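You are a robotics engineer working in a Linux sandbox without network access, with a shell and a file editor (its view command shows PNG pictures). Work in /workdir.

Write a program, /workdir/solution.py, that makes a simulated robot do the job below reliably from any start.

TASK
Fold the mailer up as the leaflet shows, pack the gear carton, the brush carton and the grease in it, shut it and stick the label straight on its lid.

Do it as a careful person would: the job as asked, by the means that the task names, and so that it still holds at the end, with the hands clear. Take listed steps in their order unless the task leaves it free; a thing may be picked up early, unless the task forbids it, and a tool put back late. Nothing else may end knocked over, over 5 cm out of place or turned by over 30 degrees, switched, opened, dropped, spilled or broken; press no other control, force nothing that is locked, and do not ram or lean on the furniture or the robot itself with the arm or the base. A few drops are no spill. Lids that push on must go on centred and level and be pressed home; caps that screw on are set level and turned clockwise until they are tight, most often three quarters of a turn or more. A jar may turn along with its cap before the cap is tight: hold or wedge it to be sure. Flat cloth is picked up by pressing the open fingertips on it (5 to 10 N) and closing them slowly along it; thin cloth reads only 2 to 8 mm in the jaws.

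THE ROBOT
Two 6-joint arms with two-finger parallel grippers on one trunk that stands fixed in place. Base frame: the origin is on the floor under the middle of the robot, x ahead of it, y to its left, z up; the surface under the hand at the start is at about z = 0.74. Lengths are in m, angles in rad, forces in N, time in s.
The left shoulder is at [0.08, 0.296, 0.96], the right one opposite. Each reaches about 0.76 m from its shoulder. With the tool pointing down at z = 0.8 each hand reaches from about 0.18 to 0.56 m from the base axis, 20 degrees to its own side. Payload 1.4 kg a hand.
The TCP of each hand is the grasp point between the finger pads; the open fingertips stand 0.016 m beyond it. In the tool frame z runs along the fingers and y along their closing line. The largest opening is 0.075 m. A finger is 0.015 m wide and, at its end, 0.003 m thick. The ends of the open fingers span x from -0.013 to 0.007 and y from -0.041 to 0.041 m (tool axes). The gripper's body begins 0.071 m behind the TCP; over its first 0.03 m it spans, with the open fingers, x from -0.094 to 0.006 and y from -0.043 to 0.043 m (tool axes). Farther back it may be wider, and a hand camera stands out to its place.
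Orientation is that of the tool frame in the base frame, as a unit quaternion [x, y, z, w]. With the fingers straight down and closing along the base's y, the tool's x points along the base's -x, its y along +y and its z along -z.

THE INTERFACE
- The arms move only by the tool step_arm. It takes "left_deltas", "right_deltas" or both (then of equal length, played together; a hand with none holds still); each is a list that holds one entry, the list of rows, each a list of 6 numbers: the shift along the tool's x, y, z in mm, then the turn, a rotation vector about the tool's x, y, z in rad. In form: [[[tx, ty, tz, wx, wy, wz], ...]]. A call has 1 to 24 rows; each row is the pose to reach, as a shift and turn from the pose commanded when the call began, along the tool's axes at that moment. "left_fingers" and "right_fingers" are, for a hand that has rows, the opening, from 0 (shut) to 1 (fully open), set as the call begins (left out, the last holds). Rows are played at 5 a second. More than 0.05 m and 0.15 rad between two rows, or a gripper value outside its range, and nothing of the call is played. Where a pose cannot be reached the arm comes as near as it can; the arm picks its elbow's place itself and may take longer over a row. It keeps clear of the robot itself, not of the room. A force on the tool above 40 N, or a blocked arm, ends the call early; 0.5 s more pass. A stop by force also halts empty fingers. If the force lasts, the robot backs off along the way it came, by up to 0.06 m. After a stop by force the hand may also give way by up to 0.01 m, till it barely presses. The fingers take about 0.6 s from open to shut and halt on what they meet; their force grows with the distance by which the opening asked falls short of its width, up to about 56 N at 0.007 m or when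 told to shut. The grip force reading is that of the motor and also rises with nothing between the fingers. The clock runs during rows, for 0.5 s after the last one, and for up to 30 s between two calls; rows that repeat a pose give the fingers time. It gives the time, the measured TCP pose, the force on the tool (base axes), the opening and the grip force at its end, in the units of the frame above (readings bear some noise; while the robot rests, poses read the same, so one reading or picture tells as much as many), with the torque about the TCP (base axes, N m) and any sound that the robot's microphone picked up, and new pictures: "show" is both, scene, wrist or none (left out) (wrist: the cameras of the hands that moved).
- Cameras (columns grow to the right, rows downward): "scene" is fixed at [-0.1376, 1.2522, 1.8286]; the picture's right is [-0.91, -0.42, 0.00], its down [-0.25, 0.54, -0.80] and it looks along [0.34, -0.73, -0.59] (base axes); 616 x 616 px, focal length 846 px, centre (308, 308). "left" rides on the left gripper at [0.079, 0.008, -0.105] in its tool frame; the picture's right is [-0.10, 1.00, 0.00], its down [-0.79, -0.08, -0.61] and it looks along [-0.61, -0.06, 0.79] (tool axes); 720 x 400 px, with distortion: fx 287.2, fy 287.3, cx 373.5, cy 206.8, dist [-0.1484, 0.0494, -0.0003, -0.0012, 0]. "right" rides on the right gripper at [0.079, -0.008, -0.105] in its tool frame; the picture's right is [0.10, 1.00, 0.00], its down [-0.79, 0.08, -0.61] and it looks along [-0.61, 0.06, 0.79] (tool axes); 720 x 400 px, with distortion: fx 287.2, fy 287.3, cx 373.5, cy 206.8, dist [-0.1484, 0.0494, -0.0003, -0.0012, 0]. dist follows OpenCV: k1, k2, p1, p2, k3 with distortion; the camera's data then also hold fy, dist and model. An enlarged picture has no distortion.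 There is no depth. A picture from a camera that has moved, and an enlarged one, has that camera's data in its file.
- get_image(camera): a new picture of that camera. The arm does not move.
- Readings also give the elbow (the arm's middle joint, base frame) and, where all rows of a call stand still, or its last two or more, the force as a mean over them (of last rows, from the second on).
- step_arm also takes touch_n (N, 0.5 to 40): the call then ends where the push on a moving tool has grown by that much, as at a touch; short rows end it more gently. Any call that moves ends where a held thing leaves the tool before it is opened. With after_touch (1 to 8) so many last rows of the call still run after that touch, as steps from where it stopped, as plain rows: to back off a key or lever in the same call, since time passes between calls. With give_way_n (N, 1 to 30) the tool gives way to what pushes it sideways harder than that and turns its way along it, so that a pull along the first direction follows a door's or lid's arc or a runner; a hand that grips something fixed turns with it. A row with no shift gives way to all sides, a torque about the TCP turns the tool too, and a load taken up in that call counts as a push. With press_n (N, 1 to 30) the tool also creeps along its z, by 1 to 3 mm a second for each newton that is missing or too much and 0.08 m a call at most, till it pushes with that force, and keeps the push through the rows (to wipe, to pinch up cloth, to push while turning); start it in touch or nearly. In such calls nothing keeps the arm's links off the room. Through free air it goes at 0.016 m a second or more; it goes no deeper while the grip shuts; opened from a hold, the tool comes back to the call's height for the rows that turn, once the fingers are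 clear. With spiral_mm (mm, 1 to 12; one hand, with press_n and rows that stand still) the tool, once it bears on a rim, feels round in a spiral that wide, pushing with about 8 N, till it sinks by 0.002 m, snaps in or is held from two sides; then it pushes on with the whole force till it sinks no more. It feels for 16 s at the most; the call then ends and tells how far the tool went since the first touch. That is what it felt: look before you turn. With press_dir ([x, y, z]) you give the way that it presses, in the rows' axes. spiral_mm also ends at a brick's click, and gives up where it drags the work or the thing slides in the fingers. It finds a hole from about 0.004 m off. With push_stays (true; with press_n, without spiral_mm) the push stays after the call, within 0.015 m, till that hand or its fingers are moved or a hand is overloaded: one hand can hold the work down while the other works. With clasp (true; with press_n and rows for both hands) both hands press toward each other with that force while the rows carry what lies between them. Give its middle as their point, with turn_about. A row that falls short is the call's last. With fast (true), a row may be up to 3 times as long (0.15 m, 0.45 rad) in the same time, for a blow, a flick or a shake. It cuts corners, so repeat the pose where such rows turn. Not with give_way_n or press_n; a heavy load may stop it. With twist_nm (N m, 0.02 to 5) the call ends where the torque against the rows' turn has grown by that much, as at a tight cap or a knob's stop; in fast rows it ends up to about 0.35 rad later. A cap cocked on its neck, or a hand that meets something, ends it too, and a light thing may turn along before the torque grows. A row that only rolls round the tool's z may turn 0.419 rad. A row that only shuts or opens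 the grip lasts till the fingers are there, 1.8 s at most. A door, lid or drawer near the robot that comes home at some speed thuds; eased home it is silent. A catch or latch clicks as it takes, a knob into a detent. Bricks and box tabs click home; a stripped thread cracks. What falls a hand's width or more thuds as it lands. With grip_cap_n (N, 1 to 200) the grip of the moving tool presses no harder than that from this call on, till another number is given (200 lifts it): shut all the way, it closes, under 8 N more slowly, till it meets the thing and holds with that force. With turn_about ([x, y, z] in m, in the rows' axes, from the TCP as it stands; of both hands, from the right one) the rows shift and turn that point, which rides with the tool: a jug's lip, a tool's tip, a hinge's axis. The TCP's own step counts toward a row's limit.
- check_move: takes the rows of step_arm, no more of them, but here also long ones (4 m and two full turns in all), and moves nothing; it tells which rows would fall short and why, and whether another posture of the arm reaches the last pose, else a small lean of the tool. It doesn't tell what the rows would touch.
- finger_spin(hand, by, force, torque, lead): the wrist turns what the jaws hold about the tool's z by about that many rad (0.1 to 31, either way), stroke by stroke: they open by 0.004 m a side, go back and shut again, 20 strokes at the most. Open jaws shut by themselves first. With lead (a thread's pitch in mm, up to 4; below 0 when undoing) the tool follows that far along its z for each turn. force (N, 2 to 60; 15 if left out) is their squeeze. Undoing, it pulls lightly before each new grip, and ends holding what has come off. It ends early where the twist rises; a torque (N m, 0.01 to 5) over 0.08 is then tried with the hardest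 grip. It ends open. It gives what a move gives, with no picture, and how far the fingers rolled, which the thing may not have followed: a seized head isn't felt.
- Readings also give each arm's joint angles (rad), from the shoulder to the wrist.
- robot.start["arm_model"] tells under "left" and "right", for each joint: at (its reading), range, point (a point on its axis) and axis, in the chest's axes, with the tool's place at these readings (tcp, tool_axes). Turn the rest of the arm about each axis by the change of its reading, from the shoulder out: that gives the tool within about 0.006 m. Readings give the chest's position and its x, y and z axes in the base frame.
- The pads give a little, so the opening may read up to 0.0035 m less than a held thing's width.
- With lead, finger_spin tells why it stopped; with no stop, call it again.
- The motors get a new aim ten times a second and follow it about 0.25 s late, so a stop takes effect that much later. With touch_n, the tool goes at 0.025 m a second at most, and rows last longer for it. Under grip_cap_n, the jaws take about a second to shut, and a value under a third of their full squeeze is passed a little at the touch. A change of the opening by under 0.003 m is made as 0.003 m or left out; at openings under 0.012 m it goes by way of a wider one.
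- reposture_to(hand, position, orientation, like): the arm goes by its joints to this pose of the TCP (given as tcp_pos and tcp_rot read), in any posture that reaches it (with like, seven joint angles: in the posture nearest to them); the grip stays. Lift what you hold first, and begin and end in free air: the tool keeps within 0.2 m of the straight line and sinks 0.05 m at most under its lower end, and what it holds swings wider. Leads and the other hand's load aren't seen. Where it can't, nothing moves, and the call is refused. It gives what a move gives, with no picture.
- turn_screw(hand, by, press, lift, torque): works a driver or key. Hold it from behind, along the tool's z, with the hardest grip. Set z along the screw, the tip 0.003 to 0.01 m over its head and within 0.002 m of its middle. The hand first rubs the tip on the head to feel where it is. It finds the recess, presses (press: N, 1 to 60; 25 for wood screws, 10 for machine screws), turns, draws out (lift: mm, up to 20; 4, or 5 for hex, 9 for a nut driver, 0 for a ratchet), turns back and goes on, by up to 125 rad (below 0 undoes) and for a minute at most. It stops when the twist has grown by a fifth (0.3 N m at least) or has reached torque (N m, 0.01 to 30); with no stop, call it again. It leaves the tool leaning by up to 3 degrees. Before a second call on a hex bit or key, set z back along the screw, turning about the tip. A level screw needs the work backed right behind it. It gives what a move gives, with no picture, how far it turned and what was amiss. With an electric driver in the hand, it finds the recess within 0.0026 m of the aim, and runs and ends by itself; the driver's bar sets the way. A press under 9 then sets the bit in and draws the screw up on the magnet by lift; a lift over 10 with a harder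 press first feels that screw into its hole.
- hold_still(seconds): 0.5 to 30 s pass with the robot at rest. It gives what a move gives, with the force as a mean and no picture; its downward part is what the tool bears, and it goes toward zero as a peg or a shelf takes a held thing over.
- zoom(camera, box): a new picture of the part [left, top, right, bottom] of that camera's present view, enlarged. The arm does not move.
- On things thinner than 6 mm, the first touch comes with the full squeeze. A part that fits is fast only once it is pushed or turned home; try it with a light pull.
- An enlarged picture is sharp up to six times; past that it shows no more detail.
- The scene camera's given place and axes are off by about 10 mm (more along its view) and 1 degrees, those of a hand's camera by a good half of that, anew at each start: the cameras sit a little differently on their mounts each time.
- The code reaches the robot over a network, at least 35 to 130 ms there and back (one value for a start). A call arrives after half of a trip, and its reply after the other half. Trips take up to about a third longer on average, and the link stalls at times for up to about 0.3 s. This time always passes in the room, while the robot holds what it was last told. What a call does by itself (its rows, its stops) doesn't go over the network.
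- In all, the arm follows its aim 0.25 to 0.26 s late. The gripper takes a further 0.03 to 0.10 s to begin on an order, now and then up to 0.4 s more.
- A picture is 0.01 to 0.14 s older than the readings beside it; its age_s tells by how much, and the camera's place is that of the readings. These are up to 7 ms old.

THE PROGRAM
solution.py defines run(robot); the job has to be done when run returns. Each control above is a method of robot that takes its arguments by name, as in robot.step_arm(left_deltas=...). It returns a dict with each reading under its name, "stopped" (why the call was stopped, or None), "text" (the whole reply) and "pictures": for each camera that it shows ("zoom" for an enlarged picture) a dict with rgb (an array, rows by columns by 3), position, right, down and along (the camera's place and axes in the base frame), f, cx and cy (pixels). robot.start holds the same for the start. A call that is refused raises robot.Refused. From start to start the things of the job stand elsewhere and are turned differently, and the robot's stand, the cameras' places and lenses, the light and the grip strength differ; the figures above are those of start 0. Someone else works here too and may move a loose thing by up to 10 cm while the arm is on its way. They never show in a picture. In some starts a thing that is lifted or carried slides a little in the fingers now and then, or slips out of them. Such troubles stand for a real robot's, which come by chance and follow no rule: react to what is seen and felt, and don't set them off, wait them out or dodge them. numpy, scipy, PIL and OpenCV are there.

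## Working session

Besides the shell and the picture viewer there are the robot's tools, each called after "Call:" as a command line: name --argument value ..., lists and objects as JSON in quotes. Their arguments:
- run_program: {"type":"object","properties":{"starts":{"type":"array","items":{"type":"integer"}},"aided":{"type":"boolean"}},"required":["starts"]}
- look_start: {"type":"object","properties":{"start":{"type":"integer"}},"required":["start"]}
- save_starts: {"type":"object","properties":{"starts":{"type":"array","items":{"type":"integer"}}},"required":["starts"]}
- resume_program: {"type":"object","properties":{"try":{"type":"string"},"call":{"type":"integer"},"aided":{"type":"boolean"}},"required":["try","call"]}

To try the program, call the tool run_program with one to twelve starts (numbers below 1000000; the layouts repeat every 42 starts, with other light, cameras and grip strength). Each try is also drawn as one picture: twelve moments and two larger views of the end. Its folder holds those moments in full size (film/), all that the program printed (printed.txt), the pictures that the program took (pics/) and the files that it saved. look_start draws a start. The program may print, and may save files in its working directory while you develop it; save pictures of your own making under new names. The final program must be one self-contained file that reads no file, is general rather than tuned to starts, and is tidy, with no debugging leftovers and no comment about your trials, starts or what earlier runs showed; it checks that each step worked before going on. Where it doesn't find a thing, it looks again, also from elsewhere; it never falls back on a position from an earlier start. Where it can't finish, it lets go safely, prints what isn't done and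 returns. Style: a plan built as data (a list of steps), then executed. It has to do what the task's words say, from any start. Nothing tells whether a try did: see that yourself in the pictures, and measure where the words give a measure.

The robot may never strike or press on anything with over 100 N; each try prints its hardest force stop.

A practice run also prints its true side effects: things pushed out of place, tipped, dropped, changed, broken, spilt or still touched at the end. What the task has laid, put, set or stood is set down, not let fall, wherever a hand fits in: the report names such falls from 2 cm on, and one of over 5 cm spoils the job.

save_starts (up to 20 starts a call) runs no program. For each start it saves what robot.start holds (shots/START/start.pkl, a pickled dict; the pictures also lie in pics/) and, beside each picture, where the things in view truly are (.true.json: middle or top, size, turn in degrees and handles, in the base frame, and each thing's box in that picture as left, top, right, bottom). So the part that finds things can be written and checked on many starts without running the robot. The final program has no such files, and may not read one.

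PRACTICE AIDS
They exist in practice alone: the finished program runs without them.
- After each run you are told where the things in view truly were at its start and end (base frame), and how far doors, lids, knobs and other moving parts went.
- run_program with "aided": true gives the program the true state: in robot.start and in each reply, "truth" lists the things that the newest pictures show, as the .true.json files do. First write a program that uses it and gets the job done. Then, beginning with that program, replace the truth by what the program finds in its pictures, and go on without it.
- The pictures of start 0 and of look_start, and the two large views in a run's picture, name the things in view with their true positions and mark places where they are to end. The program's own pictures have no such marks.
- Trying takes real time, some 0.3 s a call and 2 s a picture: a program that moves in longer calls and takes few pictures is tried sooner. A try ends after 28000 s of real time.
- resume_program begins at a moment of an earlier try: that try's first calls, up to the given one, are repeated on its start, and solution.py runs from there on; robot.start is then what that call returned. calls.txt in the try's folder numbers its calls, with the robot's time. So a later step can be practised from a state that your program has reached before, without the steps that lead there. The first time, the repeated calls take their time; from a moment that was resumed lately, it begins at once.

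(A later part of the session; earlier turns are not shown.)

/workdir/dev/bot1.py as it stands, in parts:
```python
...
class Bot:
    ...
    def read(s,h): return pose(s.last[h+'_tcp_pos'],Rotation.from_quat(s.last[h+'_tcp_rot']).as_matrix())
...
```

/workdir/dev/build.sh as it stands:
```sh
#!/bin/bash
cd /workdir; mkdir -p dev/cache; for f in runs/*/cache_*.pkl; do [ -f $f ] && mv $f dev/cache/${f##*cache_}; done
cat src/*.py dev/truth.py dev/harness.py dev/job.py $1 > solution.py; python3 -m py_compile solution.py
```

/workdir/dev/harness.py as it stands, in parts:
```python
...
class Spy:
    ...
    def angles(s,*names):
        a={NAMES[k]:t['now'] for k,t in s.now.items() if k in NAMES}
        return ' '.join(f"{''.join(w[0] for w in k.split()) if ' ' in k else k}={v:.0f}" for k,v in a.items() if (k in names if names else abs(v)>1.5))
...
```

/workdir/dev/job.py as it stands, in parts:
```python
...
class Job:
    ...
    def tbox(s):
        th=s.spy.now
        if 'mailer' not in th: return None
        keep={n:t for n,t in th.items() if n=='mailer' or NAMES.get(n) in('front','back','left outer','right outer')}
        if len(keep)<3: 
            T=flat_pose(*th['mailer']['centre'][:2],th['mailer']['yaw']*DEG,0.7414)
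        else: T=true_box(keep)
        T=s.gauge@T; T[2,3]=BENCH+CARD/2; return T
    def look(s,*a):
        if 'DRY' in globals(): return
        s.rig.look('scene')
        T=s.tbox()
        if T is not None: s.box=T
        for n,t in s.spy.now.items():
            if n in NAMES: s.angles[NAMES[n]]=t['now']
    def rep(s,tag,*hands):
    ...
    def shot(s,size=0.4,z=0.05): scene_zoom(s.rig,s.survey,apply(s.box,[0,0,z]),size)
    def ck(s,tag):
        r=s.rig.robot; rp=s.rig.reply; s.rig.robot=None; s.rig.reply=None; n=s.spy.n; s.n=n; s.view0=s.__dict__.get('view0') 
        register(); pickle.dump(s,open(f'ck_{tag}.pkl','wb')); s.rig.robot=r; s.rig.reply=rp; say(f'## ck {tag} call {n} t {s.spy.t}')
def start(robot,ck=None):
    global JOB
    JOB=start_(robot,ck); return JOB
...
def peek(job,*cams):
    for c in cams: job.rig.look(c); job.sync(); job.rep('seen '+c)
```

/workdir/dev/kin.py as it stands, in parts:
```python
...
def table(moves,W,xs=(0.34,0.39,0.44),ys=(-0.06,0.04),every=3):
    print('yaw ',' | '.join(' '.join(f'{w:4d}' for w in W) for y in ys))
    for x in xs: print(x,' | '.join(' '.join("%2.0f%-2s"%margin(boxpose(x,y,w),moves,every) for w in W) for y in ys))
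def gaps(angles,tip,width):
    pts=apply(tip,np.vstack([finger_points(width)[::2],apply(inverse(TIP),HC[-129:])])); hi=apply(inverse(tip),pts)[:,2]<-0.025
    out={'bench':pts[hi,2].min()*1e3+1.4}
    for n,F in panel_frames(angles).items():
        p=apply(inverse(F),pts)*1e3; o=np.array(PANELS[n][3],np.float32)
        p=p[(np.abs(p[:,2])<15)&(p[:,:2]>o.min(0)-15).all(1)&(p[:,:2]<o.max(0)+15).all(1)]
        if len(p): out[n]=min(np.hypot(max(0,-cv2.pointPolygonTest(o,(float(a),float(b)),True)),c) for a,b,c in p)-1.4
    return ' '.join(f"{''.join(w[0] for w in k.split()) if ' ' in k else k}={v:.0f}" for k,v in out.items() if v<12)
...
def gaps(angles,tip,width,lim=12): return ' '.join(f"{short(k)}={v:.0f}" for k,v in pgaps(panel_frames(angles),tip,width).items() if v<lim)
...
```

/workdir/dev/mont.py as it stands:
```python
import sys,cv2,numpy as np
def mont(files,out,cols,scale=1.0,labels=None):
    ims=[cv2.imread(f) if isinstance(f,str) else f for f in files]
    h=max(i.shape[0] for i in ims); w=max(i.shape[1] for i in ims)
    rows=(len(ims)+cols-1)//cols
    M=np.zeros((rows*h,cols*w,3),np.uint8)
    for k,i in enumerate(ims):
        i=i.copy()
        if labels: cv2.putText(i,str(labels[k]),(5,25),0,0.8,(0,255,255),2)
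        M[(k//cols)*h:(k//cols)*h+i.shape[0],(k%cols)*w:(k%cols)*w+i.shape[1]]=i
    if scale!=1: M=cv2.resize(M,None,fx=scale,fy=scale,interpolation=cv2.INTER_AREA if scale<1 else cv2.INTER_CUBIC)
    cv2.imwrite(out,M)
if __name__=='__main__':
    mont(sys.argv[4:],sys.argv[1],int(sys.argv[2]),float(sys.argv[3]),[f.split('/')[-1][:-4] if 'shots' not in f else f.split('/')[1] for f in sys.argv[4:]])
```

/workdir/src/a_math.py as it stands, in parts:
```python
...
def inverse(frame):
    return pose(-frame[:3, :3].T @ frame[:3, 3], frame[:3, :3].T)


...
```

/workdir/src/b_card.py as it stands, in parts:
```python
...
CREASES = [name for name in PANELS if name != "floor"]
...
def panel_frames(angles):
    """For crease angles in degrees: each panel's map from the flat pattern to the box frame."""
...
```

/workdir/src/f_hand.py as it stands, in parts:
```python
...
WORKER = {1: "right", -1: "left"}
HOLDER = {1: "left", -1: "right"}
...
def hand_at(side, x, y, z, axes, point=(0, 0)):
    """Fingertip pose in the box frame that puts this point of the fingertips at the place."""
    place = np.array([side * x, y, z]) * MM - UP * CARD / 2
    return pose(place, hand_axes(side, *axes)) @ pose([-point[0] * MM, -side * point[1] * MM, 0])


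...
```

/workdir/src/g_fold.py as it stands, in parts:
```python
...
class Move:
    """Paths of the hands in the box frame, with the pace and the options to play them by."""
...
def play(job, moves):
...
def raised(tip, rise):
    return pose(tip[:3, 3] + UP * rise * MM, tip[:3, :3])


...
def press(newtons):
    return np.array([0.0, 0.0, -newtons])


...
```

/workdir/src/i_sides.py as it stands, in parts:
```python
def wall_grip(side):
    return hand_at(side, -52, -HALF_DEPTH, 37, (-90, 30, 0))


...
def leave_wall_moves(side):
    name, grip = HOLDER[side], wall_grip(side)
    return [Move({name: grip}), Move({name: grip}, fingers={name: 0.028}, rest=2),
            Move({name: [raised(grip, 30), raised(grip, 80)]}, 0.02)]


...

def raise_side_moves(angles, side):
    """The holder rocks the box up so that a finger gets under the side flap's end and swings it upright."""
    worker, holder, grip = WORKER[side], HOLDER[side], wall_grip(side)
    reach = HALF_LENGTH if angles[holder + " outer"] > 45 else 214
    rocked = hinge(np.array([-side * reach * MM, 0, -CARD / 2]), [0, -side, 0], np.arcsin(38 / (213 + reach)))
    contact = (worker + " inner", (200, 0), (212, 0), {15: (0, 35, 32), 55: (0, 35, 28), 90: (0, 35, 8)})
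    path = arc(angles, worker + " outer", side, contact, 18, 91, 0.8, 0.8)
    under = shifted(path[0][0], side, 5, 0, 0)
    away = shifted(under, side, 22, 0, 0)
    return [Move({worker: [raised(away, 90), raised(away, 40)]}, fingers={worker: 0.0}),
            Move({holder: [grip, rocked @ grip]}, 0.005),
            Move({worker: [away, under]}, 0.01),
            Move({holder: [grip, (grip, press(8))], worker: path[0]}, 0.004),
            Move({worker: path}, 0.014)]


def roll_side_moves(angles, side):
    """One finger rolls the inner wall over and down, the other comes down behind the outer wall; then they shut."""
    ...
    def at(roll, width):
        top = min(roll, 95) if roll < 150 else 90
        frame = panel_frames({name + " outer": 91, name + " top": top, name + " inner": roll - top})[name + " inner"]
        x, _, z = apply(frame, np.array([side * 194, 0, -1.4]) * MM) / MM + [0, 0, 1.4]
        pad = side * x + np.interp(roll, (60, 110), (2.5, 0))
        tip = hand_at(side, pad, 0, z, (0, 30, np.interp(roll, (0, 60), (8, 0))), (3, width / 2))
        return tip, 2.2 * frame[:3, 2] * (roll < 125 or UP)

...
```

```bash
cd /workdir; cat src/c_view.py src/e_calib.py
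```

```text
# ---------------------------------------------------------------- pictures

class View:
    """One picture with its lens; frame is the camera's pose (x right, y down, z along)."""

    def __init__(self, picture):
        self.rgb = np.asarray(picture["rgb"])
        self.f = np.array([picture["f"], picture.get("fy", picture["f"])], float)
        self.centre = np.array([picture["cx"], picture["cy"]], float) - 0.5
        self.dist = np.asarray(picture.get("dist", np.zeros(5)), float)
        u, _, vt = np.linalg.svd(np.array([picture["right"], picture["down"], picture["along"]]).T)
        self.frame = pose(picture["position"], u @ vt)
        self.smooth = cv2.GaussianBlur(self.rgb.astype(np.float32), (0, 0), 0.6)

    def pixels(self, local):
        """Pixels of points given in the camera's axes; nan where the lens can't see them."""
        xy = local[..., :2] / np.maximum(local[..., 2:], 1e-3)
        x, y = xy[..., 0], xy[..., 1]
        r2 = x * x + y * y
        k1, k2, p1, p2, k3 = self.dist
        gain = 1 + r2 * (k1 + r2 * (k2 + r2 * k3))
        bent = np.stack([x * gain + 2 * p1 * x * y + p2 * (r2 + 2 * x * x),
                         y * gain + 2 * p2 * x * y + p1 * (r2 + 2 * y * y)], -1)
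        return np.where((local[..., 2:] > 0.02) & (r2[..., None] < 4), bent * self.f + self.centre, np.nan)

    def project(self, points, frame=None):
        return self.pixels(apply(inverse(self.frame if frame is None else frame), points))

    def rays(self, pixels):
        """Directions of these pixels in the camera's axes."""
        lens = np.array([[self.f[0], 0, self.centre[0]], [0, self.f[1], self.centre[1]], [0, 0, 1]])
        stop = (cv2.TERM_CRITERIA_COUNT, 30, 0)
        xy = cv2.undistortPointsIter(np.reshape(pixels, (-1, 1, 2)).astype(float), lens, self.dist, None, None, stop)
        return np.c_[xy.reshape(-1, 2), np.ones(len(xy))]

    def holds(self, pixels, margin=2):
        rows, columns = self.rgb.shape[:2]
        u, v = np.nan_to_num(pixels[..., 0], nan=-99), np.nan_to_num(pixels[..., 1], nan=-99)
        return (u > margin) & (u < columns - 1 - margin) & (v > margin) & (v < rows - 1 - margin)

    def colours(self, pixels):
        """Colours at a 2-D array of pixels."""
        grid = np.nan_to_num(pixels, nan=-99).astype(np.float32)
        return cv2.remap(self.smooth, grid[..., 0], grid[..., 1], cv2.INTER_LINEAR)


def is_card(rgb):
    r, g, b = np.moveaxis(rgb, -1, 0)
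    return (r > 1.03 * g) & (r < 1.6 * g) & (g > 1.08 * b) & (r > 1.22 * b) & (r < 2.6 * b) & (r > 45)


def is_bench(rgb):
    r, g, b = np.moveaxis(rgb, -1, 0)
    return (g > 1.12 * r) & (g > 0.98 * b)


def find_rim(view, frame, reach):
    """Matches of the flat blank's rim for a camera pose in the box frame: points, image normals, found pixels."""
    at = view.project(RIM_POINTS, frame)
    tangent = view.project(RIM_POINTS + np.cross(UP, RIM_NORMALS) * MM, frame) - at
    seen = view.holds(at, 4) & np.isfinite(tangent).all(1)
    if seen.sum() < 10:
        return np.zeros((0, 3)), np.zeros((0, 2)), np.zeros((0, 2))
    at, tangent = at[seen], unit(tangent[seen])
    normal = np.c_[-tangent[:, 1], tangent[:, 0]]
    steps = np.arange(-reach - 3, reach + 3.01, 0.5)
    strip = view.colours(at[:, None] + steps[None, :, None] * normal[:, None])
    red = strip[..., 0]
    drop = np.zeros_like(red)
    drop[:, 1:-1] = red[:, :-2] - red[:, 2:]
    card, bench = is_card(strip), is_bench(strip)
    fits = np.zeros_like(card)
    fits[:, 6:-6] = card[:, 2:-10] & (bench[:, 10:-2] | bench[:, 12:] | bench[:, 8:-4])
    score = drop * fits * (1 - 0.5 * np.abs(steps) / (reach + 3))
    best = score.argmax(1).clip(1, len(steps) - 2)
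    k = np.arange(len(at))
    before, peak, after = drop[k, best - 1], drop[k, best], drop[k, best + 1]
    good = (score[k, best] > 5) & (peak >= before) & (peak >= after)
    offset = steps[best] + 0.25 * (before - after) / np.minimum(before - 2 * peak + after, -1e-3)
    return RIM_POINTS[seen][good], normal[good], (at + offset[:, None] * normal)[good]


def fit_camera(view, frame, reaches=(8, 4, 2, 2)):
    """The camera's pose in the box frame from the flat blank's rim: pose, covariance, quality."""
    for reach in reaches:
        points, normal, found = find_rim(view, frame, reach)
        if len(points) < 30:
            return frame, None, 0.0
        for _ in range(4):
            def misfit(six):
                return np.nan_to_num(((view.project(points, frame @ nudge(six)) - found) * normal).sum(1))
            r = misfit(np.zeros(6))
            jacobian = np.stack([(misfit(e * 1e-5) - r) / 1e-5 for e in np.eye(6)], 1)
            weighted = jacobian.T / (1 + (r / max(reach / 4, 0.4)) ** 2) / 0.4 ** 2
            damping = np.diag([1e4] * 3 + [1e3] * 3) * reach ** 2
            frame = frame @ nudge(-np.linalg.solve(weighted @ jacobian + damping, weighted @ r))
    return frame, np.linalg.inv(weighted @ jacobian + np.eye(6)), float((np.abs(r) < 0.6).sum())


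def top_view(view, frame, z, origin, shape, cell):
    """The picture laid on the level plane at height z; rows run along y, columns along x."""
    rows, columns = np.indices(shape)
    points = np.stack([origin[0] + columns * cell, origin[1] + rows * cell, np.full(shape, z)], -1)
    at = view.project(points, frame)
    return view.colours(at), view.holds(at)


def search_blank(view, frame, keep=3):
    """Likely poses of the flat blank on the bench, best first."""
    cell, half = 0.008, 42
    origin = np.array([-0.25, -0.75])
    rgb, seen = top_view(view, frame, BENCH, origin, (190, 160), cell)
    card, bench = (is_card(rgb) & seen).astype(np.float32), (is_bench(rgb) & seen).astype(np.float32)
    found = []
    for yaw in np.radians(np.arange(0, 360, 5)):
        shape = np.zeros((2 * half + 1,) * 2, np.uint8)
        for *_, outline in PANELS.values():
            corners = np.array(outline) * MM @ turn(UP * yaw)[:2, :2].T / cell + half
            cv2.fillPoly(shape, [np.round(corners * 16).astype(np.int32)], 1, shift=4)
        ring = cv2.dilate(shape, np.ones((7, 7), np.uint8)) - shape
        score = cv2.matchTemplate(card - bench, shape - ring.astype(np.float32), cv2.TM_CCORR)
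        _, top, _, (column, row) = cv2.minMaxLoc(score)
        found.append((top, yaw, origin + (np.array([column, row]) + half) * cell))
    chosen = []
    for top, yaw, place in sorted(found, key=lambda f: -f[0]):
        if top > 300 and all(abs(wrap(yaw - heading(other))) > 0.15 for other in chosen):
            chosen.append(flat_pose(*place, yaw, BENCH + CARD / 2))
    return chosen[:keep]


def lock_on_blank(view, frame, blank=None):
    """Camera pose in the box frame, from a guess of the blank's pose or else by search; None if it isn't seen."""
    best = (None, None, 0.0)
    if blank is not None:
        best = fit_camera(view, inverse(blank) @ frame, (12, 8, 4, 2, 2))
    if not rim_agrees(view, *best):
        for guess in search_blank(view, frame):
            fit = fit_camera(view, inverse(guess) @ frame, (20, 15, 12, 8, 4, 2, 2))
            best = max(best, fit, key=lambda f: f[2])
    return best[:2] if rim_agrees(view, *best) else None


def rim_agrees(view, frame, covariance, quality):
    """Whether a fit explains nearly all of the rim that is in the open."""
    if covariance is None or quality < 70:
        return False
    inner = view.project(RIM_POINTS - 0.004 * RIM_NORMALS, frame)
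    outer = view.project(RIM_POINTS + 0.004 * RIM_NORMALS, frame)
    seen = view.holds(inner) & view.holds(outer)
    inner, outer = view.colours(inner[None])[0], view.colours(outer[None])[0]
    return quality > 0.6 * (seen & (is_card(inner) | is_bench(inner)) & (is_card(outer) | is_bench(outer))).sum()


# ---------------------------------------------------------------- getting to know the arms

def hand_hull(width=0.0):
    """Corner points of the hand in the fingertip frame."""
    points = []
    for s in (1, -1):
        for x0, x1, thick, z in ((-5, 6, 2.5, 0), (-36, 8, 6, -30), (-52, 8, 14, -48), (-95, 8, 24, -66),
                                 (-95, 8, 24, -87)):
            points += [(x, s * (width / MM / 2 + thick), z) for x in (x0, x1)]
        points += [(x, s * 45, z) for x in (-95, 8) for z in (-87, -117)]
        points += [(x, s * 28, z) for x in (62, 100) for z in (-103, -143)]
        points += [(x, s * 35, -240) for x in (-80, -10)]
    return np.array(points) * MM


def park_pose(arm):
    return pose([0.25, 0.40 * arm.side, 0.95], tool_axes(-20 * arm.side))


def reachable(rig, name, path):
    try:
        rig.rows({name: path}, 0.04)
    except Failed:
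        return False
    return True


def sight_blank(rig, survey, camera):
    """Take a picture and, if it shows the flat blank, add it to the survey."""
    view = rig.look(camera)
    frame = survey.scene if camera == "scene" else rig.arms[camera].tip @ rig.arms[camera].camera
    found = lock_on_blank(view, frame, survey.blank())
    if found:
        survey.add(camera, *found)
    return found is not None


def viewing_poses(arm, blank):
    """Varied poses of a hand from which its camera sees much of the blank, with their joints."""
    random = np.random.default_rng(0)
    rim, hull, found = apply(blank, RIM_POINTS), hand_hull(), []
    for _ in range(1500):
        place = random.uniform([0.24, -0.08, 0.83], [0.52, 0.26, 0.90]) * [1, arm.side, 1]
        radial = np.degrees(np.arctan2(*(place - arm.chain.point[0])[1::-1]))
        axes = tool_axes(radial + random.uniform(-100, 100), random.uniform(0, 50), radial + random.uniform(-140, 140))
        tip = pose(place, axes)
        local = apply(inverse(tip @ arm.camera), rim)
        x, y = (local[:, :2] / np.maximum(local[:, 2:], 1e-3)).T
        seen = (np.abs(x) < 1.3) & (y > -0.7) & (y < 0.55) & (np.abs(x) > 0.6 * y)
        corners = apply(tip, hull)
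        if seen.mean() > 0.55 and corners[:, 2].min() > 0.825 and corners[:, 0].max() < 0.58 \
                and corners[:, 0].min() > 0.17:
            q, margin = arm.joints_for(tip, arm.q)
            if margin > 0.15:
                found.append((tip, q))
        if len(found) == 90:
            break
    return found


def calibrate(rig, survey, name, pictures):
    """Look at the blank from the poses that tell most about this arm's errors."""
    arm = rig.arms[name]
    first = HANDS.index(name) * len(ERROR_MEAN)
    candidates = viewing_poses(arm, survey.blank())
    noise = np.array([6e-4] * 3 + [1.5e-3] * 3)
    slopes = [arm.camera_model(q)[1] / noise[:, None] for _, q in candidates]
    while pictures and candidates:
        covariance = survey.covariance[first:, first:][:len(ERROR_MEAN), :len(ERROR_MEAN)]
        gains = [np.linalg.slogdet(np.eye(6) + s @ covariance @ s.T)[1] for s in slopes]
        for k in np.argsort(gains)[::-1]:
            tip = candidates[k][0]
            middle = blend(arm.aim, tip, 0.5)
            middle[2, 3] += max(0.0, 0.85 - apply(middle, hand_hull())[:, 2].min())
            if reachable(rig, name, [middle, tip]):
                break
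        else:
            return
        del candidates[k], slopes[k]
        rig.move({name: [middle, tip]}, 0.04, {name: 0.0}, rest=2)
        if sight_blank(rig, survey, name):
            survey.solve()
            pictures -= 1


def park(rig, names=HANDS):
    """Lift the hands and take them to their sides."""
    paths = {}
    for name in names:
        arm = rig.arms[name]
        goal = park_pose(arm)
        for rise in (0.90, 0.87, 0.84, 0.0):
            lifted = arm.aim.copy()
            lifted[2, 3] = max(lifted[2, 3], rise)
            paths[name] = [lifted, goal]
            if reachable(rig, name, paths[name]):
                break
    rig.move(paths, 0.04)


def first_survey(rig):
    """Find the blank in the first pictures."""
    views = {camera: View(picture) for camera, picture in rig.robot.start["pictures"].items()}
    survey = Survey(rig.arms, views["scene"].frame)
    for camera, view in sorted(views.items(), key=lambda item: item[0] != "scene"):
        found = lock_on_blank(view, view.frame)
        if found:
            if not survey.places:
                survey.new_place(view.frame @ inverse(found[0]))
            survey.add(camera, *found)
    survey.solve()
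    return survey
```

View /workdir/v/m1.png

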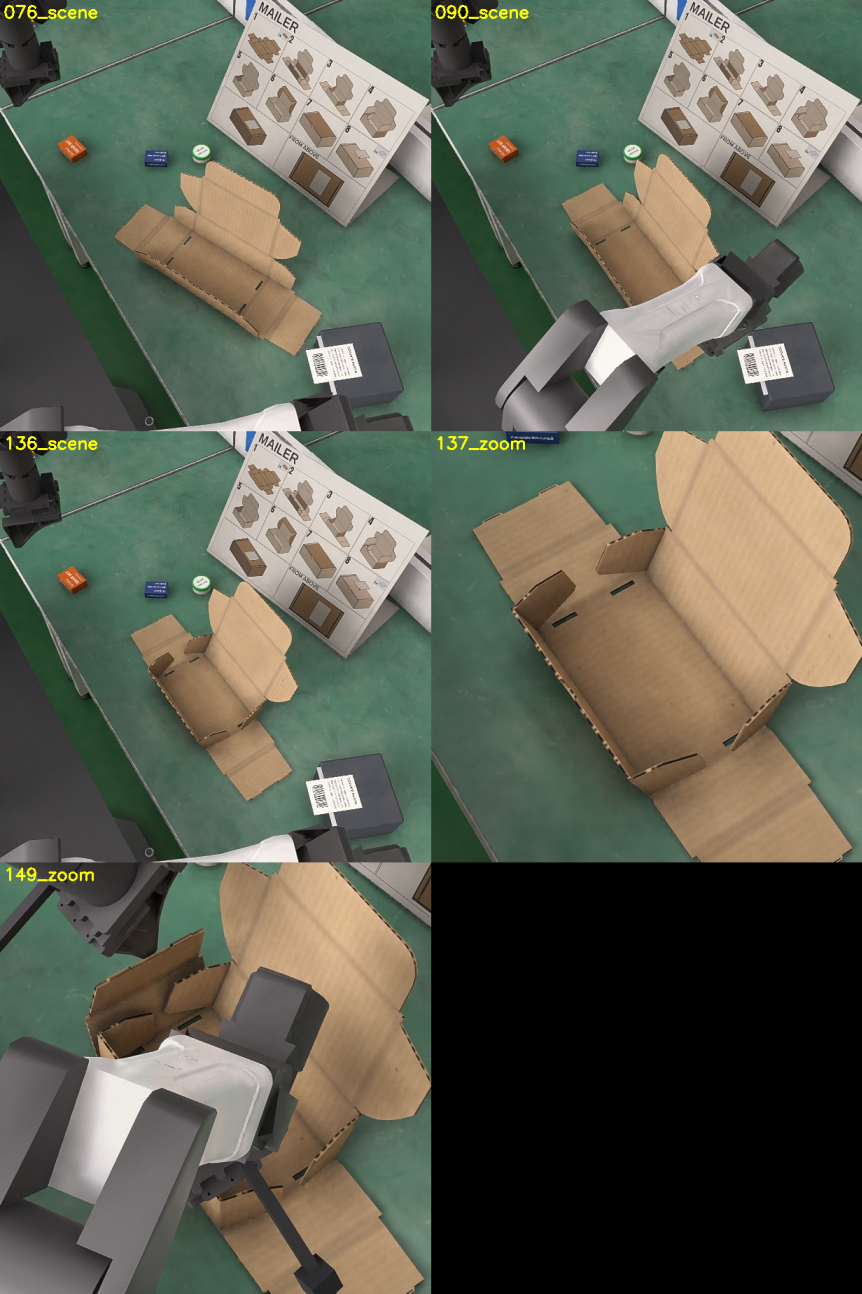

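View /workdir/start0/pics/000_scene.png

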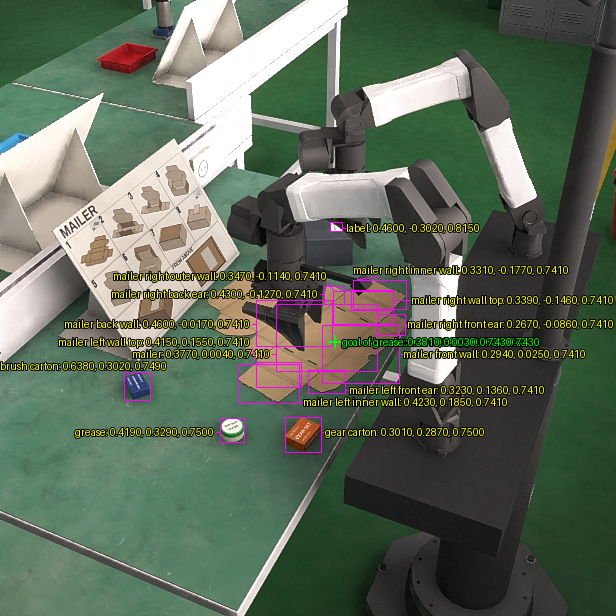

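```bash
cd /workdir; cat runs/034_start25/log.txt | cut -c1-210
```

```text
. R [210 -26 145] m [0 -4 -5] F [-0.4 0.1 -2. ] w 36 raw [0, 5] | box [0 0 0] 1 0 rfe=-4 lid=4 front=83
. R [51 -65 68] m [1 3 -1] F [0.1 0. 0.1] w 32 raw [1, 1] | box [0 0 0] 1 0 rfe=-4 front=83 back=79 lid=4 lfe=-4
. R [51 -63 37] m [1 1 0] F [0.2 0. 0.1] w 32 raw [1, 1] | box [0 0 0] 1 0 rfe=-4 front=83 back=79 lid=4 lfe=-4
. R [51 -58 37] m [1 2 0] F [0.2 0.1 0. ] w 3 raw [0, 3] | box [-2 -4 1] 1 0 rfe=-4 front=90 back=77 lid=4 lfe=-4
. R [51 -58 37] m [1 2 0] F [-0. 0.3 -8.3] w 3 raw [1, 9] | box [-2 -4 1] 0 0 rfe=-4 front=91 back=77 lid=4 lfe=-4
moved R [51 -59 37] m [1 2 0] F [0.1 0.2 0.2] w 3 raw [1, 2] | box [-1 -3 1] 1 0 rfe=-4 front=90 back=75 lid=3 lfe=-4
. R [51 -59 37] m [1 2 0] F [0.1 0.2 0.1] w 3 raw [1, 2] | box [-1 -3 1] 1 0 rfe=-4 front=90 back=75 lid=3 lfe=-4
. R [52 -58 37] m [0 2 0] F [0.2 -0.1 0.5] w 28 raw [1, 1] | box [-1 -3 1] 0 0 rfe=-4 front=83 back=75 lid=3 lfe=-4
. R [51 -56 115] m [1 -1 2] F [0.2 -0.1 0.7] w 28 raw [1, 1] | box [-1 -3 1] 0 0 rfe=-4 front=83 lid=3 back=75
. R [211 -30 139] m [-1 0 1] F [-0.1 -0. 0.2] w 28 raw [1, 4] | box [-1 -3 1] 0 0 rfe=-4 lid=3 front=83
posed raw [1, 4] | box [0 0 0] 0 0 rfe=-4 lid=3 front=83
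. R [122 -3 17] m [0 3 -3] F [0. 0.1 -0.9] w 52 raw [1, 1] | box [0 0 0] 0 0 rfe=-4 front=83 back=75 lid=3
. R [125 -4 5] m [-2 4 0] F [-0.3 0. -15.1] w 51 raw [1, 17] | box [0 0 0] 0 0 rfe=-4 front=83 back=75 lid=3
. L [-211 -29 141] m [1 -1 -1] F [0.4 0.3 -1.3] w 0 raw [4, 17] | box [0 0 0] 0 0 rfe=-4 front=83 back=75 lfe=-4
. L [-127 88 31] m [0 0 -1] F [-0.1 -0.2 0.1] w 0 raw [4, 17] | box [0 0 0] 0 0 rfe=-4
. L [-63 44 41] m [1 -5 -2] F [0.4 0.3 0.1] w 0 raw [2, 17] | box [0 0 0] 0 0 lbe=137 rfe=-4 back=67
. L [-137 21 85] m [1 1 0] F [0.7 0.3 -0.5] w 0 raw [4, 18] | box [0 0 0] 0 0 rfe=-4 lbe=79
. L [-128 -86 31] m [3 -2 1] F [0.6 -0.1 -0.7] w 0 raw [1, 18] | box [0 0 0] 0 0 lfe=-4 rfe=-4
. L [-67 -34 36] m [2 3 2] F [0.3 -0.9 0.7] w 0 raw [1, 18] | box [0 0 0] 0 0 lfe=138 rfe=-4 front=72 lbe=79
. L [-135 -18 84] m [0 0 -1] F [0.1 0.1 -0.6] w 0 raw [5, 17] | box [0 0 0] 0 0 rfe=-4 lfe=79 lbe=79
. L [-210 -29 140] m [0 -1 0] F [0.1 -0. -0.2] w 0 raw [4, 16] | box [0 0 0] 0 0 rfe=-4 front=72 back=67
. R [122 0 12] m [1 0 2] F [0.2 0.1 0.4] w 52 raw [1, 1] | box [0 0 0] 1 0 rfe=-4 front=72 back=67
. R [122 -1 87] m [0 1 -2] F [-0.1 0.2 -0.8] w 52 raw [2, 1] | box [0 0 0] 1 0 rfe=-4 lid=3 front=72 back=67
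. R [211 -30 140] m [-1 0 0] F [0. -0. 0.1] w 52 raw [2, 2] | box [0 0 0] 1 0 rfe=-4 lfe=79
. L [-121 1 13] m [-1 -1 0] F [-0.3 -0. 0.3] w 52 raw [1, 1] | box [0 0 0] 1 0 lfe=79 lbe=79 front=72 back=67 rfe=-4
. L [-125 -1 4] m [2 1 2] F [0.1 -0.3 -14.2] w 52 raw [13, 1] | box [0 0 0] 0 0 lfe=79 lbe=79 front=72 back=67 rfe=-4
. R [212 -30 140] m [-2 0 0] F [-0. -0. 0.] w 52 raw [14, 2] | box [0 0 0] 0 0 lfe=79 lbe=79 front=72 back=67 rfe=-4
. R [128 89 30] m [-1 -1 1] F [-0.5 -0.3 0.9] w 0 raw [15, 8] | box [0 0 0] 0 0 lfe=79 lbe=79
. R [61 42 42] m [0 -1 -3] F [-0.9 0.9 -1.1] w 0 raw [15, 2] | box [0 0 0] 0 0 rbe=136 lfe=79 lbe=79 back=68
. R [136 20 83] m [0 1 2] F [0.7 -0.4 0.8] w 0 raw [14, 2] | box [0 0 0] 0 0 lfe=79 lbe=79 rbe=76
. R [127 -90 31] m [-1 2 1] F [0.1 0.2 0.4] w 0 raw [14, 1] | box [0 0 0] 0 0 rfe=-4 lfe=79 lbe=79
. R [67 -33 36] m [-1 4 2] F [-0.3 -0.6 0.3] w 0 raw [14, 1] | box [0 0 0] 0 0 rfe=136 lfe=79 lbe=79 front=72 rbe=76
. R [137 -18 82] m [-2 1 1] F [-0.2 -0.1 0.3] w 0 raw [15, 1] | box [0 0 0] 0 0 lfe=79 lbe=79 rfe=78 rbe=76
. R [211 -30 139] m [-1 0 1] F [0.2 -0.2 0.9] w 0 raw [15, 1] | box [0 0 0] 0 0 lfe=79 lbe=79 front=72 back=68
. L [-121 1 13] m [-1 -1 0] F [-0. 0.1 0.1] w 52 raw [2, 1] | box [0 0 0] 1 0 lfe=79 lbe=79 front=72 back=68
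. L [-122 0 87] m [0 0 -1] F [0.4 0.4 -1. ] w 52 raw [1, 1] | box [0 0 0] 1 0 lfe=79 lbe=79 front=72 lid=3 back=68
. L [-211 -31 141] m [1 1 -1] F [0.2 0.1 -0.4] w 52 raw [1, 1] | box [0 0 0] 1 0 lfe=79 rfe=78
ears raw [2, 1] | box [0 0 0] 1 0 lfe=79 lbe=79 rfe=78
## ck ears call 103 t 253.3
. R [53 -64 68] m [-1 1 -1] F [-0.3 0.2 -0.8] w 32 raw [1, 1] | box [0 0 0] 1 0 rfe=78 front=72 rbe=76 back=68 lfe=79 lid=3
. R [53 -66 37] m [-1 3 0] F [0.4 -0.1 0.7] w 32 raw [1, 1] | box [0 0 0] 1 0 rfe=78 front=72 rbe=76 back=68 lfe=79 lid=3
. R [52 -59 37] m [0 2 0] F [0.1 0.1 0.1] w 3 raw [2, 2] | box [-3 -4 1] 1 0 rfe=78 front=90 rbe=76 back=69 lfe=79 lid=3
. R [53 -59 38] m [-1 2 -1] F [-0.3 0.2 -8.6] w 3 raw [1, 10] | box [-2 -4 1] 0 0 rfe=78 front=90 rbe=76 back=69 lfe=79 lid=3
. L [-209 -31 140] m [-1 1 0] F [-0.3 0.1 0.1] w 52 raw [1, 9] | box [-2 -4 1] 1 0 rfe=78 front=90 rbe=76 back=69 lfe=79
## ck taken call 108 t 265.2
. L [-230 0 64] m [-1 0 0] F [-1.1 -1.3 1.2] w 0 raw [1, 9] | box [-2 -4 1] 0 0 rfe=78 front=90 rbe=76 back=69
. R [57 -58 50] m [-1 2 1] F [-0.1 0.2 0.1] w 3 raw [1, 2] | box [0 -3 1] 14 7 rfe=78 front=86 ro=4 rbe=76 back=69
. L [-212 0 25] m [2 0 0] F [0.8 0.4 -0.8] w 0 raw [2, 1] | box [0 -3 1] 14 7 rfe=78 front=86 ro=4 rbe=76 lfe=79 lbe=78
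. R [56 -58 38] m [-4 1 -1] F [-0.7 0.2 -9.2] w 3 L [-206 1 26] m [1 -1 -1] F [1.6 0.3 -0.1] w 0 raw [2, 9] | box [3 -2 0] 1 0 li=5 rfe=78 front=90 lt=6 lo=10 rbe=76 lfe=79 lbe=78
. L [-96 3 110] m [0 -3 -2] F [0.8 -0.7 0.1] w 0 raw [4, 8] | box [3 -2 0] 0 0 li=8 rfe=78 lt=22 front=90 lo=75 lfe=88 lbe=83 rbe=76
. L [-130 4 104] m [1 -1 -1] F [0.5 0.1 -0.6] w 50 raw [2, 9] | box [3 -2 0] 0 0 li=5 rfe=78 lt=18 front=90 lo=74 lbe=83 lfe=88 rbe=76
. L [-81 4 92] m [-6 -1 -4] F [0.6 0.5 -2.7] w 50 raw [3, 10] | box [3 -2 0] 0 0 li=13 lt=38 rfe=78 front=90 lo=90 lfe=90 lbe=95 rbe=76
. L [-72 5 59] m [-3 -3 -5] F [-0.7 0.5 -3.6] w 50 raw [4, 9] | box [3 -2 0] 0 0 lt=52 li=48 rfe=78 lo=90 lfe=90 lbe=98 front=90 rbe=76
. L [-75 5 51] m [0 -3 -7] F [-0.3 1.2 -5.3] w 42 raw [5, 9] | box [3 -2 0] 0 0 lt=43 li=74 lo=90 rfe=78 lfe=90 lbe=94 front=90 rbe=76
. L [-76 6 48] m [-2 -3 -14] F [1.6 3.8 -9.6] w 34 raw [9, 10] | box [3 -2 0] 0 0 lt=36 li=88 lo=90 rfe=78 lfe=90 lbe=94 front=90 rbe=76
. L [-80 6 48] m [-3 -3 -20] F [2. 5.7 -12.6] w 25 raw [14, 9] | box [3 -2 0] 0 0 lt=25 li=107 lo=90 rfe=78 lfe=91 lbe=92 front=90 rbe=76
. L [-81 7 49] m [-9 -4 -24] F [1.9 7.1 -13.9] w 25 raw [14, 9] | box [3 -2 0] 0 0 lt=23 li=109 lo=90 rfe=78 lfe=90 lbe=90 front=90 rbe=76
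. L [-81 7 48] m [-9 -4 -23] F [1.9 6.9 -19.5] w 25 raw [20, 9] | box [3 -2 0] 0 0 lt=23 li=110 lo=89 rfe=78 lfe=90 lbe=89 front=90 rbe=76
. L [-78 7 43] m [-11 -5 -18] F [0.6 4.7 -9.7] w 31 raw [10, 10] | box [3 -2 0] 0 0 lt=28 li=106 lo=89 lfe=90 rfe=78 lbe=89 front=90 rbe=76
```

```bash
cd /workdir; cat dev/lib.py; cat > /tmp/k1.py <<'E'
exec(open('/workdir/dev/kin.py').read())
ang={n:0 for n in CREASES}; ang.update(front=83,back=69,lid=3)
for s in ('left','right'):
    for e in ('front','back'): ang[f'{s} {e} ear']=78
def ear_grip(angles,side,pitch=42,r=34,z=34,roll=0):
    ear=f"{HOLDER[side]} back ear"
    square=panel_frames({"back":90,ear:90})[ear]
    return panel_frames(angles)[ear]@inverse(square)@hand_at(side,-90,56.5-r,z,(0,pitch,roll))
s=-1
for pitch in (35,40,45,50):
    up={**ang,'back':90,'right back ear':90}
    print(pitch,gaps(ang,ear_grip(ang,s,pitch),0.028,25),'|',gaps(up,ear_grip(up,s,pitch),0.003,25))
    g0,g1=ear_grip(ang,s,pitch),ear_grip(up,s,pitch)
    mv=[Move({'right':[raised(g0,60),g0,g1]})]+roll_side_moves(up,s)[:4]
    table(mv,(-30,-20,-10,0,10,20,30),xs=(0.38,0.42,0.46),ys=(-0.04,0.04))
E
python3 /tmp/k1.py
```

```text
import os; os.environ['OMP_NUM_THREADS']='1'; os.environ['OPENBLAS_NUM_THREADS']='1'
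import json,pickle,glob,sys
sys.path.insert(0,'/workdir/dev')
from mont import mont
for f in sorted(glob.glob('/workdir/src/*.py')): exec(compile(open(f).read(),f,'exec'))
exec(open('/workdir/dev/truth.py').read())
35 lid=-1 tuck=8 rbe=13 rw=-0 | back=24 lid=-1 tuck=5 rfe=11 rbe=0 rw=-1
yaw   -30  -20  -10    0   10   20   30 |  -30  -20  -10    0   10   20   30
0.38 25aa 29rp 20aa 17lp  3lp -0lp -0lp | 20aa 26aa 29lp 17lp  3lp -0lp -0lp
0.42 27aa 38aa 26aa 24aa 31aa 33lp 21lp | 22aa 29aa 35aa 25aa 24aa 33aa 21lp
0.46 30aa 40aa 32aa 31aa 37aa 42aa 25aa | 25aa 33aa 38aa 31aa 31aa 38aa -9rx
40 lid=1 tuck=14 rbe=13 rw=-1 | lid=-1 tuck=12 rfe=9 rbe=0 rw=-1
yaw   -30  -20  -10    0   10   20   30 |  -30  -20  -10    0   10   20   30
0.38 25aa 35rp 28aa 17lp  3lp -0lp -0lp | 21aa 28aa 29lp 17lp  3lp -0lp -0lp
0.42 29aa 40aa 32aa 25aa 26aa 32aa 21lp | 23aa 32aa 44aa 30aa 24aa 26aa 21lp
0.46 32aa 44aa 37aa 32aa 33aa 40aa 36aa | 24aa 35aa 46aa 35aa 31aa 33aa 38aa
45 lid=10 tuck=21 rbe=13 rw=2 | lid=7 tuck=19 rfe=6 rbe=0 rw=7
yaw   -30  -20  -10    0   10   20   30 |  -30  -20  -10    0   10   20   30
0.38 26aa 38aa 29lp 17lp  3lp -0lp -0lp | 22aa 29aa 29lp 17lp  3lp -0lp -0lp
0.42 30aa 44aa 43aa 32aa 28aa 31aa 21lp | 22aa 33aa 47aa 40aa 30aa 26aa 21lp
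0.46 33aa 47aa 47aa 38aa 34aa 37aa 40aa | 26aa 37aa 51aa 44aa 36aa 33aa 37aa
50 lid=20 rbe=13 rw=10 | lid=17 rfe=3 rbe=0 rw=17
yaw   -30  -20  -10    0   10   20   30 |  -30  -20  -10    0   10   20   30
0.38 23rp 37rp 29lp 17lp  3lp -0lp -0lp | 20aa 29aa 29lp 17lp  3lp -0lp -0lp
0.42 29aa 45aa 56aa 43aa 35aa 33aa 21lp | 23aa 34aa 50aa 53aa 41aa 33aa 21lp
0.46 34aa 50aa 59aa 49aa 42aa 39aa 42aa | 26aa 39aa 54aa 57aa 47aa 40aa 38aa
```

```bash
cd /workdir; python3 - <<'E'
s=open('src/i_sides.py').read()
s=s.replace('''def raise_side_moves(angles, side):
    """The holder rocks the box up so that a finger gets under the side flap's end and swings it upright."""
    worker, holder, grip = WORKER[side], HOLDER[side], wall_grip(side)
''','''def ear_grip(side, angles=None):
    """The holder's grip on its back ear: with the ear at these angles, or with ear and wall square."""
    ear = f"{HOLDER[side]} back ear"
    square = panel_frames({"back": 90, ear: 90})[ear]
    grip = hand_at(side, -90, 22, 34, (0, 47, 0))
    return grip if angles is None else panel_frames(angles)[ear] @ inverse(square) @ grip


def take_ear_moves(angles, side):
    """Pinch a back ear and pull the back wall upright by it."""
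    name, ear = HOLDER[side], f"{HOLDER[side]} back ear"
    over = ear_grip(side, angles)
    path = [ear_grip(side, {"back": back, ear: angles[ear]}) for back in np.linspace(angles["back"], 89, 4)]
    return [Move({name: [raised(over, 90), raised(over, 35)]}, fingers={name: 0.028}, grip_cap_n=200),
            Move({name: over}, 0.01), Move({name: over}, fingers={name: 0.0}, rest=4),
            Move({name: [(tip, press(3)) for tip in path] + [(path[-1], press(8))]}, 0.005)]


def raise_side_moves(angles, side, grip):
    """The holder rocks the box up so that a finger gets under the side flap's end and swings it upright."""
    worker, holder = WORKER[side], HOLDER[side]
''')
open('src/i_sides.py','w').write(s)
E
cat > dev/e1.py <<'E'

def ready(job,s): play(job,[Move({WORKER[s]:hand_at(s,210,-30,140,(0,10,15))})])
def run(robot):
    job=start(robot,'/workdir/runs/034_start25/ck_taken.pkl'); rig=job.rig; s=-1
    play(job,leave_wall_moves(s)); ready(job,-s); job.look(); job.rep('released')
    mv=take_ear_moves(job.angles,s); play(job,mv); job.shot(0.35); job.ck('ear')
    grip=mv[-1].paths[HOLDER[s]][-1][0]; job.angles['back']=89
    play(job,raise_side_moves(job.angles,s,grip)); job.angles['left outer']=91; job.ck('raised')
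    play(job,roll_side_moves(job.angles,s)); peek(job,'left'); job.shot(0.35)
E
dev/build.sh dev/e1.py && python3 dev/dry.py 25 1 2>&1 | tail -32
```

```text
. 
. R:front=6
. R:front=6
. 
released 
. 
. R:right wing=10
. R:right back ear=-1
. R:right front ear=7 R:right back ear=-1
## ck ear call 117 t 15.8
. 
. R:right front ear=7 R:right back ear=-1
. 
. R:right front ear=7 R:right back ear=-1
. 
## ck raised call 122 t 27.900000000000006
. L:left inner=1
. L:tuck=-1 L:left inner=-1
. L:lid=-0 L:tuck=-1 L:left wing=6 L:left front ear=9 L:left top=7 L:left inner=7 L:left outer=7
. L:lid=0 L:tuck=6 L:left front ear=3 L:left back ear=3 L:left outer=1 L:left top=2 L:left inner=2 L:left wing=2
. L:lid=1 L:left front ear=-1 L:left back ear=1 L:left outer=-1 L:left top=-1 L:left inner=-1 L:left wing=3
. L:lid=1 L:left front ear=-1 L:left back ear=-0 L:left outer=-1 L:left top=-1 L:left inner=-1 L:left wing=3
. L:lid=3 L:left front ear=1 L:left back ear=3 L:left outer=-1 L:left top=-1 L:left inner=-1 L:left wing=1
. L:lid=3 L:left front ear=1 L:left back ear=3 L:left outer=-1 L:left top=0 L:left inner=-1 L:left wing=1
. L:lid=1 L:left front ear=3 L:left back ear=3 L:left inner=-0 L:left wing=3
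. L:lid=0 L:tuck=-1 L:left front ear=4 L:left back ear=3 L:left inner=-0 L:left wing=3
seen left 

dry ok: calls 23 pics 3 t 45
```

```bash
cd /workdir; sed -i 's/tip = hand_at(side, pad, 0, z, (0, 30, np.interp(roll, (0, 60), (8, 0))), (3, width \/ 2))/tip = hand_at(side, pad, -6, z, (0, 38, np.interp(roll, (0, 60), (8, 0))), (3, width \/ 2))/; s/contact = (worker + " inner", (200, 0), (212, 0), {15: (0, 35, 32), 55: (0, 35, 28), 90: (0, 35, 8)})/contact = (worker + " inner", (200, -6), (212, -6), {15: (0, 38, 32), 55: (0, 38, 28), 90: (0, 38, 8)})/' src/i_sides.py; dev/build.sh dev/e1.py && python3 dev/dry.py 25 1 2>&1 | tail -16
```

```text
. R:right front ear=7 R:right back ear=-1
. 
## ck raised call 122 t 28.300000000000004
. L:left inner=0
. L:left inner=-1
. L:left front ear=4 L:left top=7 L:left inner=7 L:left outer=7
. L:left front ear=-1 L:left back ear=8 L:left outer=1 L:left top=2 L:left inner=2
. L:left front ear=-1 L:left back ear=6 L:left outer=-1 L:left top=-1 L:left inner=-1
. L:left front ear=-1 L:left back ear=5 L:left outer=-1 L:left top=-1 L:left inner=-1
. L:left front ear=-1 L:left back ear=6 L:left outer=-1 L:left top=-1 L:left inner=-1
. L:left front ear=-1 L:left back ear=6 L:left outer=-1 L:left top=-0 L:left inner=-1
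. L:left front ear=3 L:left back ear=5 L:left inner=-0
. L:left front ear=3 L:left back ear=7 L:left inner=-0
seen left 

dry ok: calls 23 pics 3 t 45
```

Call:
resume_program --try "runs/034_start25" --call 108 --aided true

```text
start 25: the program ran to its end; ended at 314 s after 27 calls; force stops 0; side effects: sp box right back ear is still touched; picture: runs/035_start25/film.png
truly, at the start (base frame, m): mailer middle [0.378, 0.029, 0.741], turned -98.0 degrees; gear carton middle [0.332, 0.429, 0.75], turned 99.0 degrees; mailer inside top [0.382, 0.028, 0.743], turned -98.0 degrees; brush carton middle [0.478, 0.304, 0.749], turned 145.0 degrees; grease middle [0.57, 0.261, 0.75], turned 3.0 degrees; label middle [0.486, -0.283, 0.815], turned -114.0 degrees; label feeder middle [0.525, -0.3, 0.777], turned -114.0 degrees; mailer right inner wall middle [0.351, -0.156, 0.741], turned to 0.0 degrees (shut 90.0, open 0.0); mailer right wall top middle [0.356, -0.124, 0.741], turned to 0.0 degrees (shut 90.0, open 0.0); mailer right outer wall middle [0.361, -0.092, 0.741], turned to -0.0 degrees (shut 90.0, open 0.0); mailer right front ear middle [0.278, -0.072, 0.741], turned to -0.0 degrees (shut 90.0, open 0.0); mailer right back ear middle [0.445, -0.097, 0.741], turned to 0.0 degrees (shut 90.0, open 0.0); mailer left inner wall middle [0.405, 0.214, 0.741], turned to 0.0 degrees (shut 90.0, open 0.0); mailer right lid wing middle [0.532, -0.098, 0.741], turned to 0.0 degrees (shut 90.0, open 0.0)
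truly, at the end (base frame, m): mailer middle [0.45, 0.029, 0.742], turned -101.0 degrees; gear carton middle [0.332, 0.429, 0.75], turned 99.0 degrees; brush carton middle [0.478, 0.304, 0.749], turned 145.0 degrees; grease middle [0.57, 0.261, 0.75], turned 3.0 degrees; label middle [0.485, -0.283, 0.815], turned -114.0 degrees; mailer right back ear middle [0.467, -0.073, 0.773], turned to 72.8 degrees (shut 90.0, open 0.0); mailer right outer wall middle [0.426, -0.091, 0.742], turned to 0.0 degrees (shut 90.0, open 0.0); mailer right front ear middle [0.396, -0.057, 0.772], turned to 77.8 degrees (shut 90.0, open 0.0); mailer right wall top middle [0.419, -0.122, 0.742], turned to 0.5 degrees (shut 90.0, open 0.0); mailer right lid wing middle [0.499, -0.086, 0.854], turned to 0.3 degrees (shut 90.0, open 0.0); mailer right inner wall middle [0.413, -0.154, 0.742], turned to 0.3 degrees (shut 90.0, open 0.0); mailer left front ear middle [0.434, 0.129, 0.772], turned to 78.6 degrees (shut 90.0, open 0.0); mailer back wall middle [0.51, 0.017, 0.77], turned to 81.1 degrees (shut 90.0, open 0.0); mailer front wall middle [0.391, 0.041, 0.77], turned to 83.4 degrees (shut 90.0, open 0.0); mailer left lid wing middle [0.541, 0.116, 0.854], turned to 0.2 degrees (shut 90.0, open 0.0); mailer left back ear middle [0.505, 0.115, 0.773], turned to 78.5 degrees (shut 90.0, open 0.0)
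truly, parts that move: mailer right inner wall turns from 90 (shut) to 0 (open) degrees: 0 at the start, 0 to 0.4 on the way, 0.3 at the end; mailer right wall top turns from 90 (shut) to 0 (open) degrees: 0 at the start, -0.3 to 0.6 on the way, 0.5 at the end; mailer right outer wall turns from 90 (shut) to 0 (open) degrees: -0 at the start, -0.1 to 0.6 on the way, 0 at the end; mailer right front ear turns from 90 (shut) to 0 (open) degrees: -0 at the start, -4.2 to 138.1 on the way, 77.8 at the end; mailer right back ear turns from 90 (shut) to 0 (open) degrees: 0 at the start, -1.1 to 136.1 on the way, 72.8 at the end; mailer left inner wall turns from 90 (shut) to 0 (open) degrees: 0 at the start, 0 to 0 on the way, -0 at the end; mailer right lid wing turns from 90 (shut) to 0 (open) degrees: 0 at the start, 0 to 0.3 on the way, 0.3 at the end; mailer left wall top turns from 90 (shut) to 0 (open) degrees: -0 at the start, -0 to 0.4 on the way, 0.4 at the end
```

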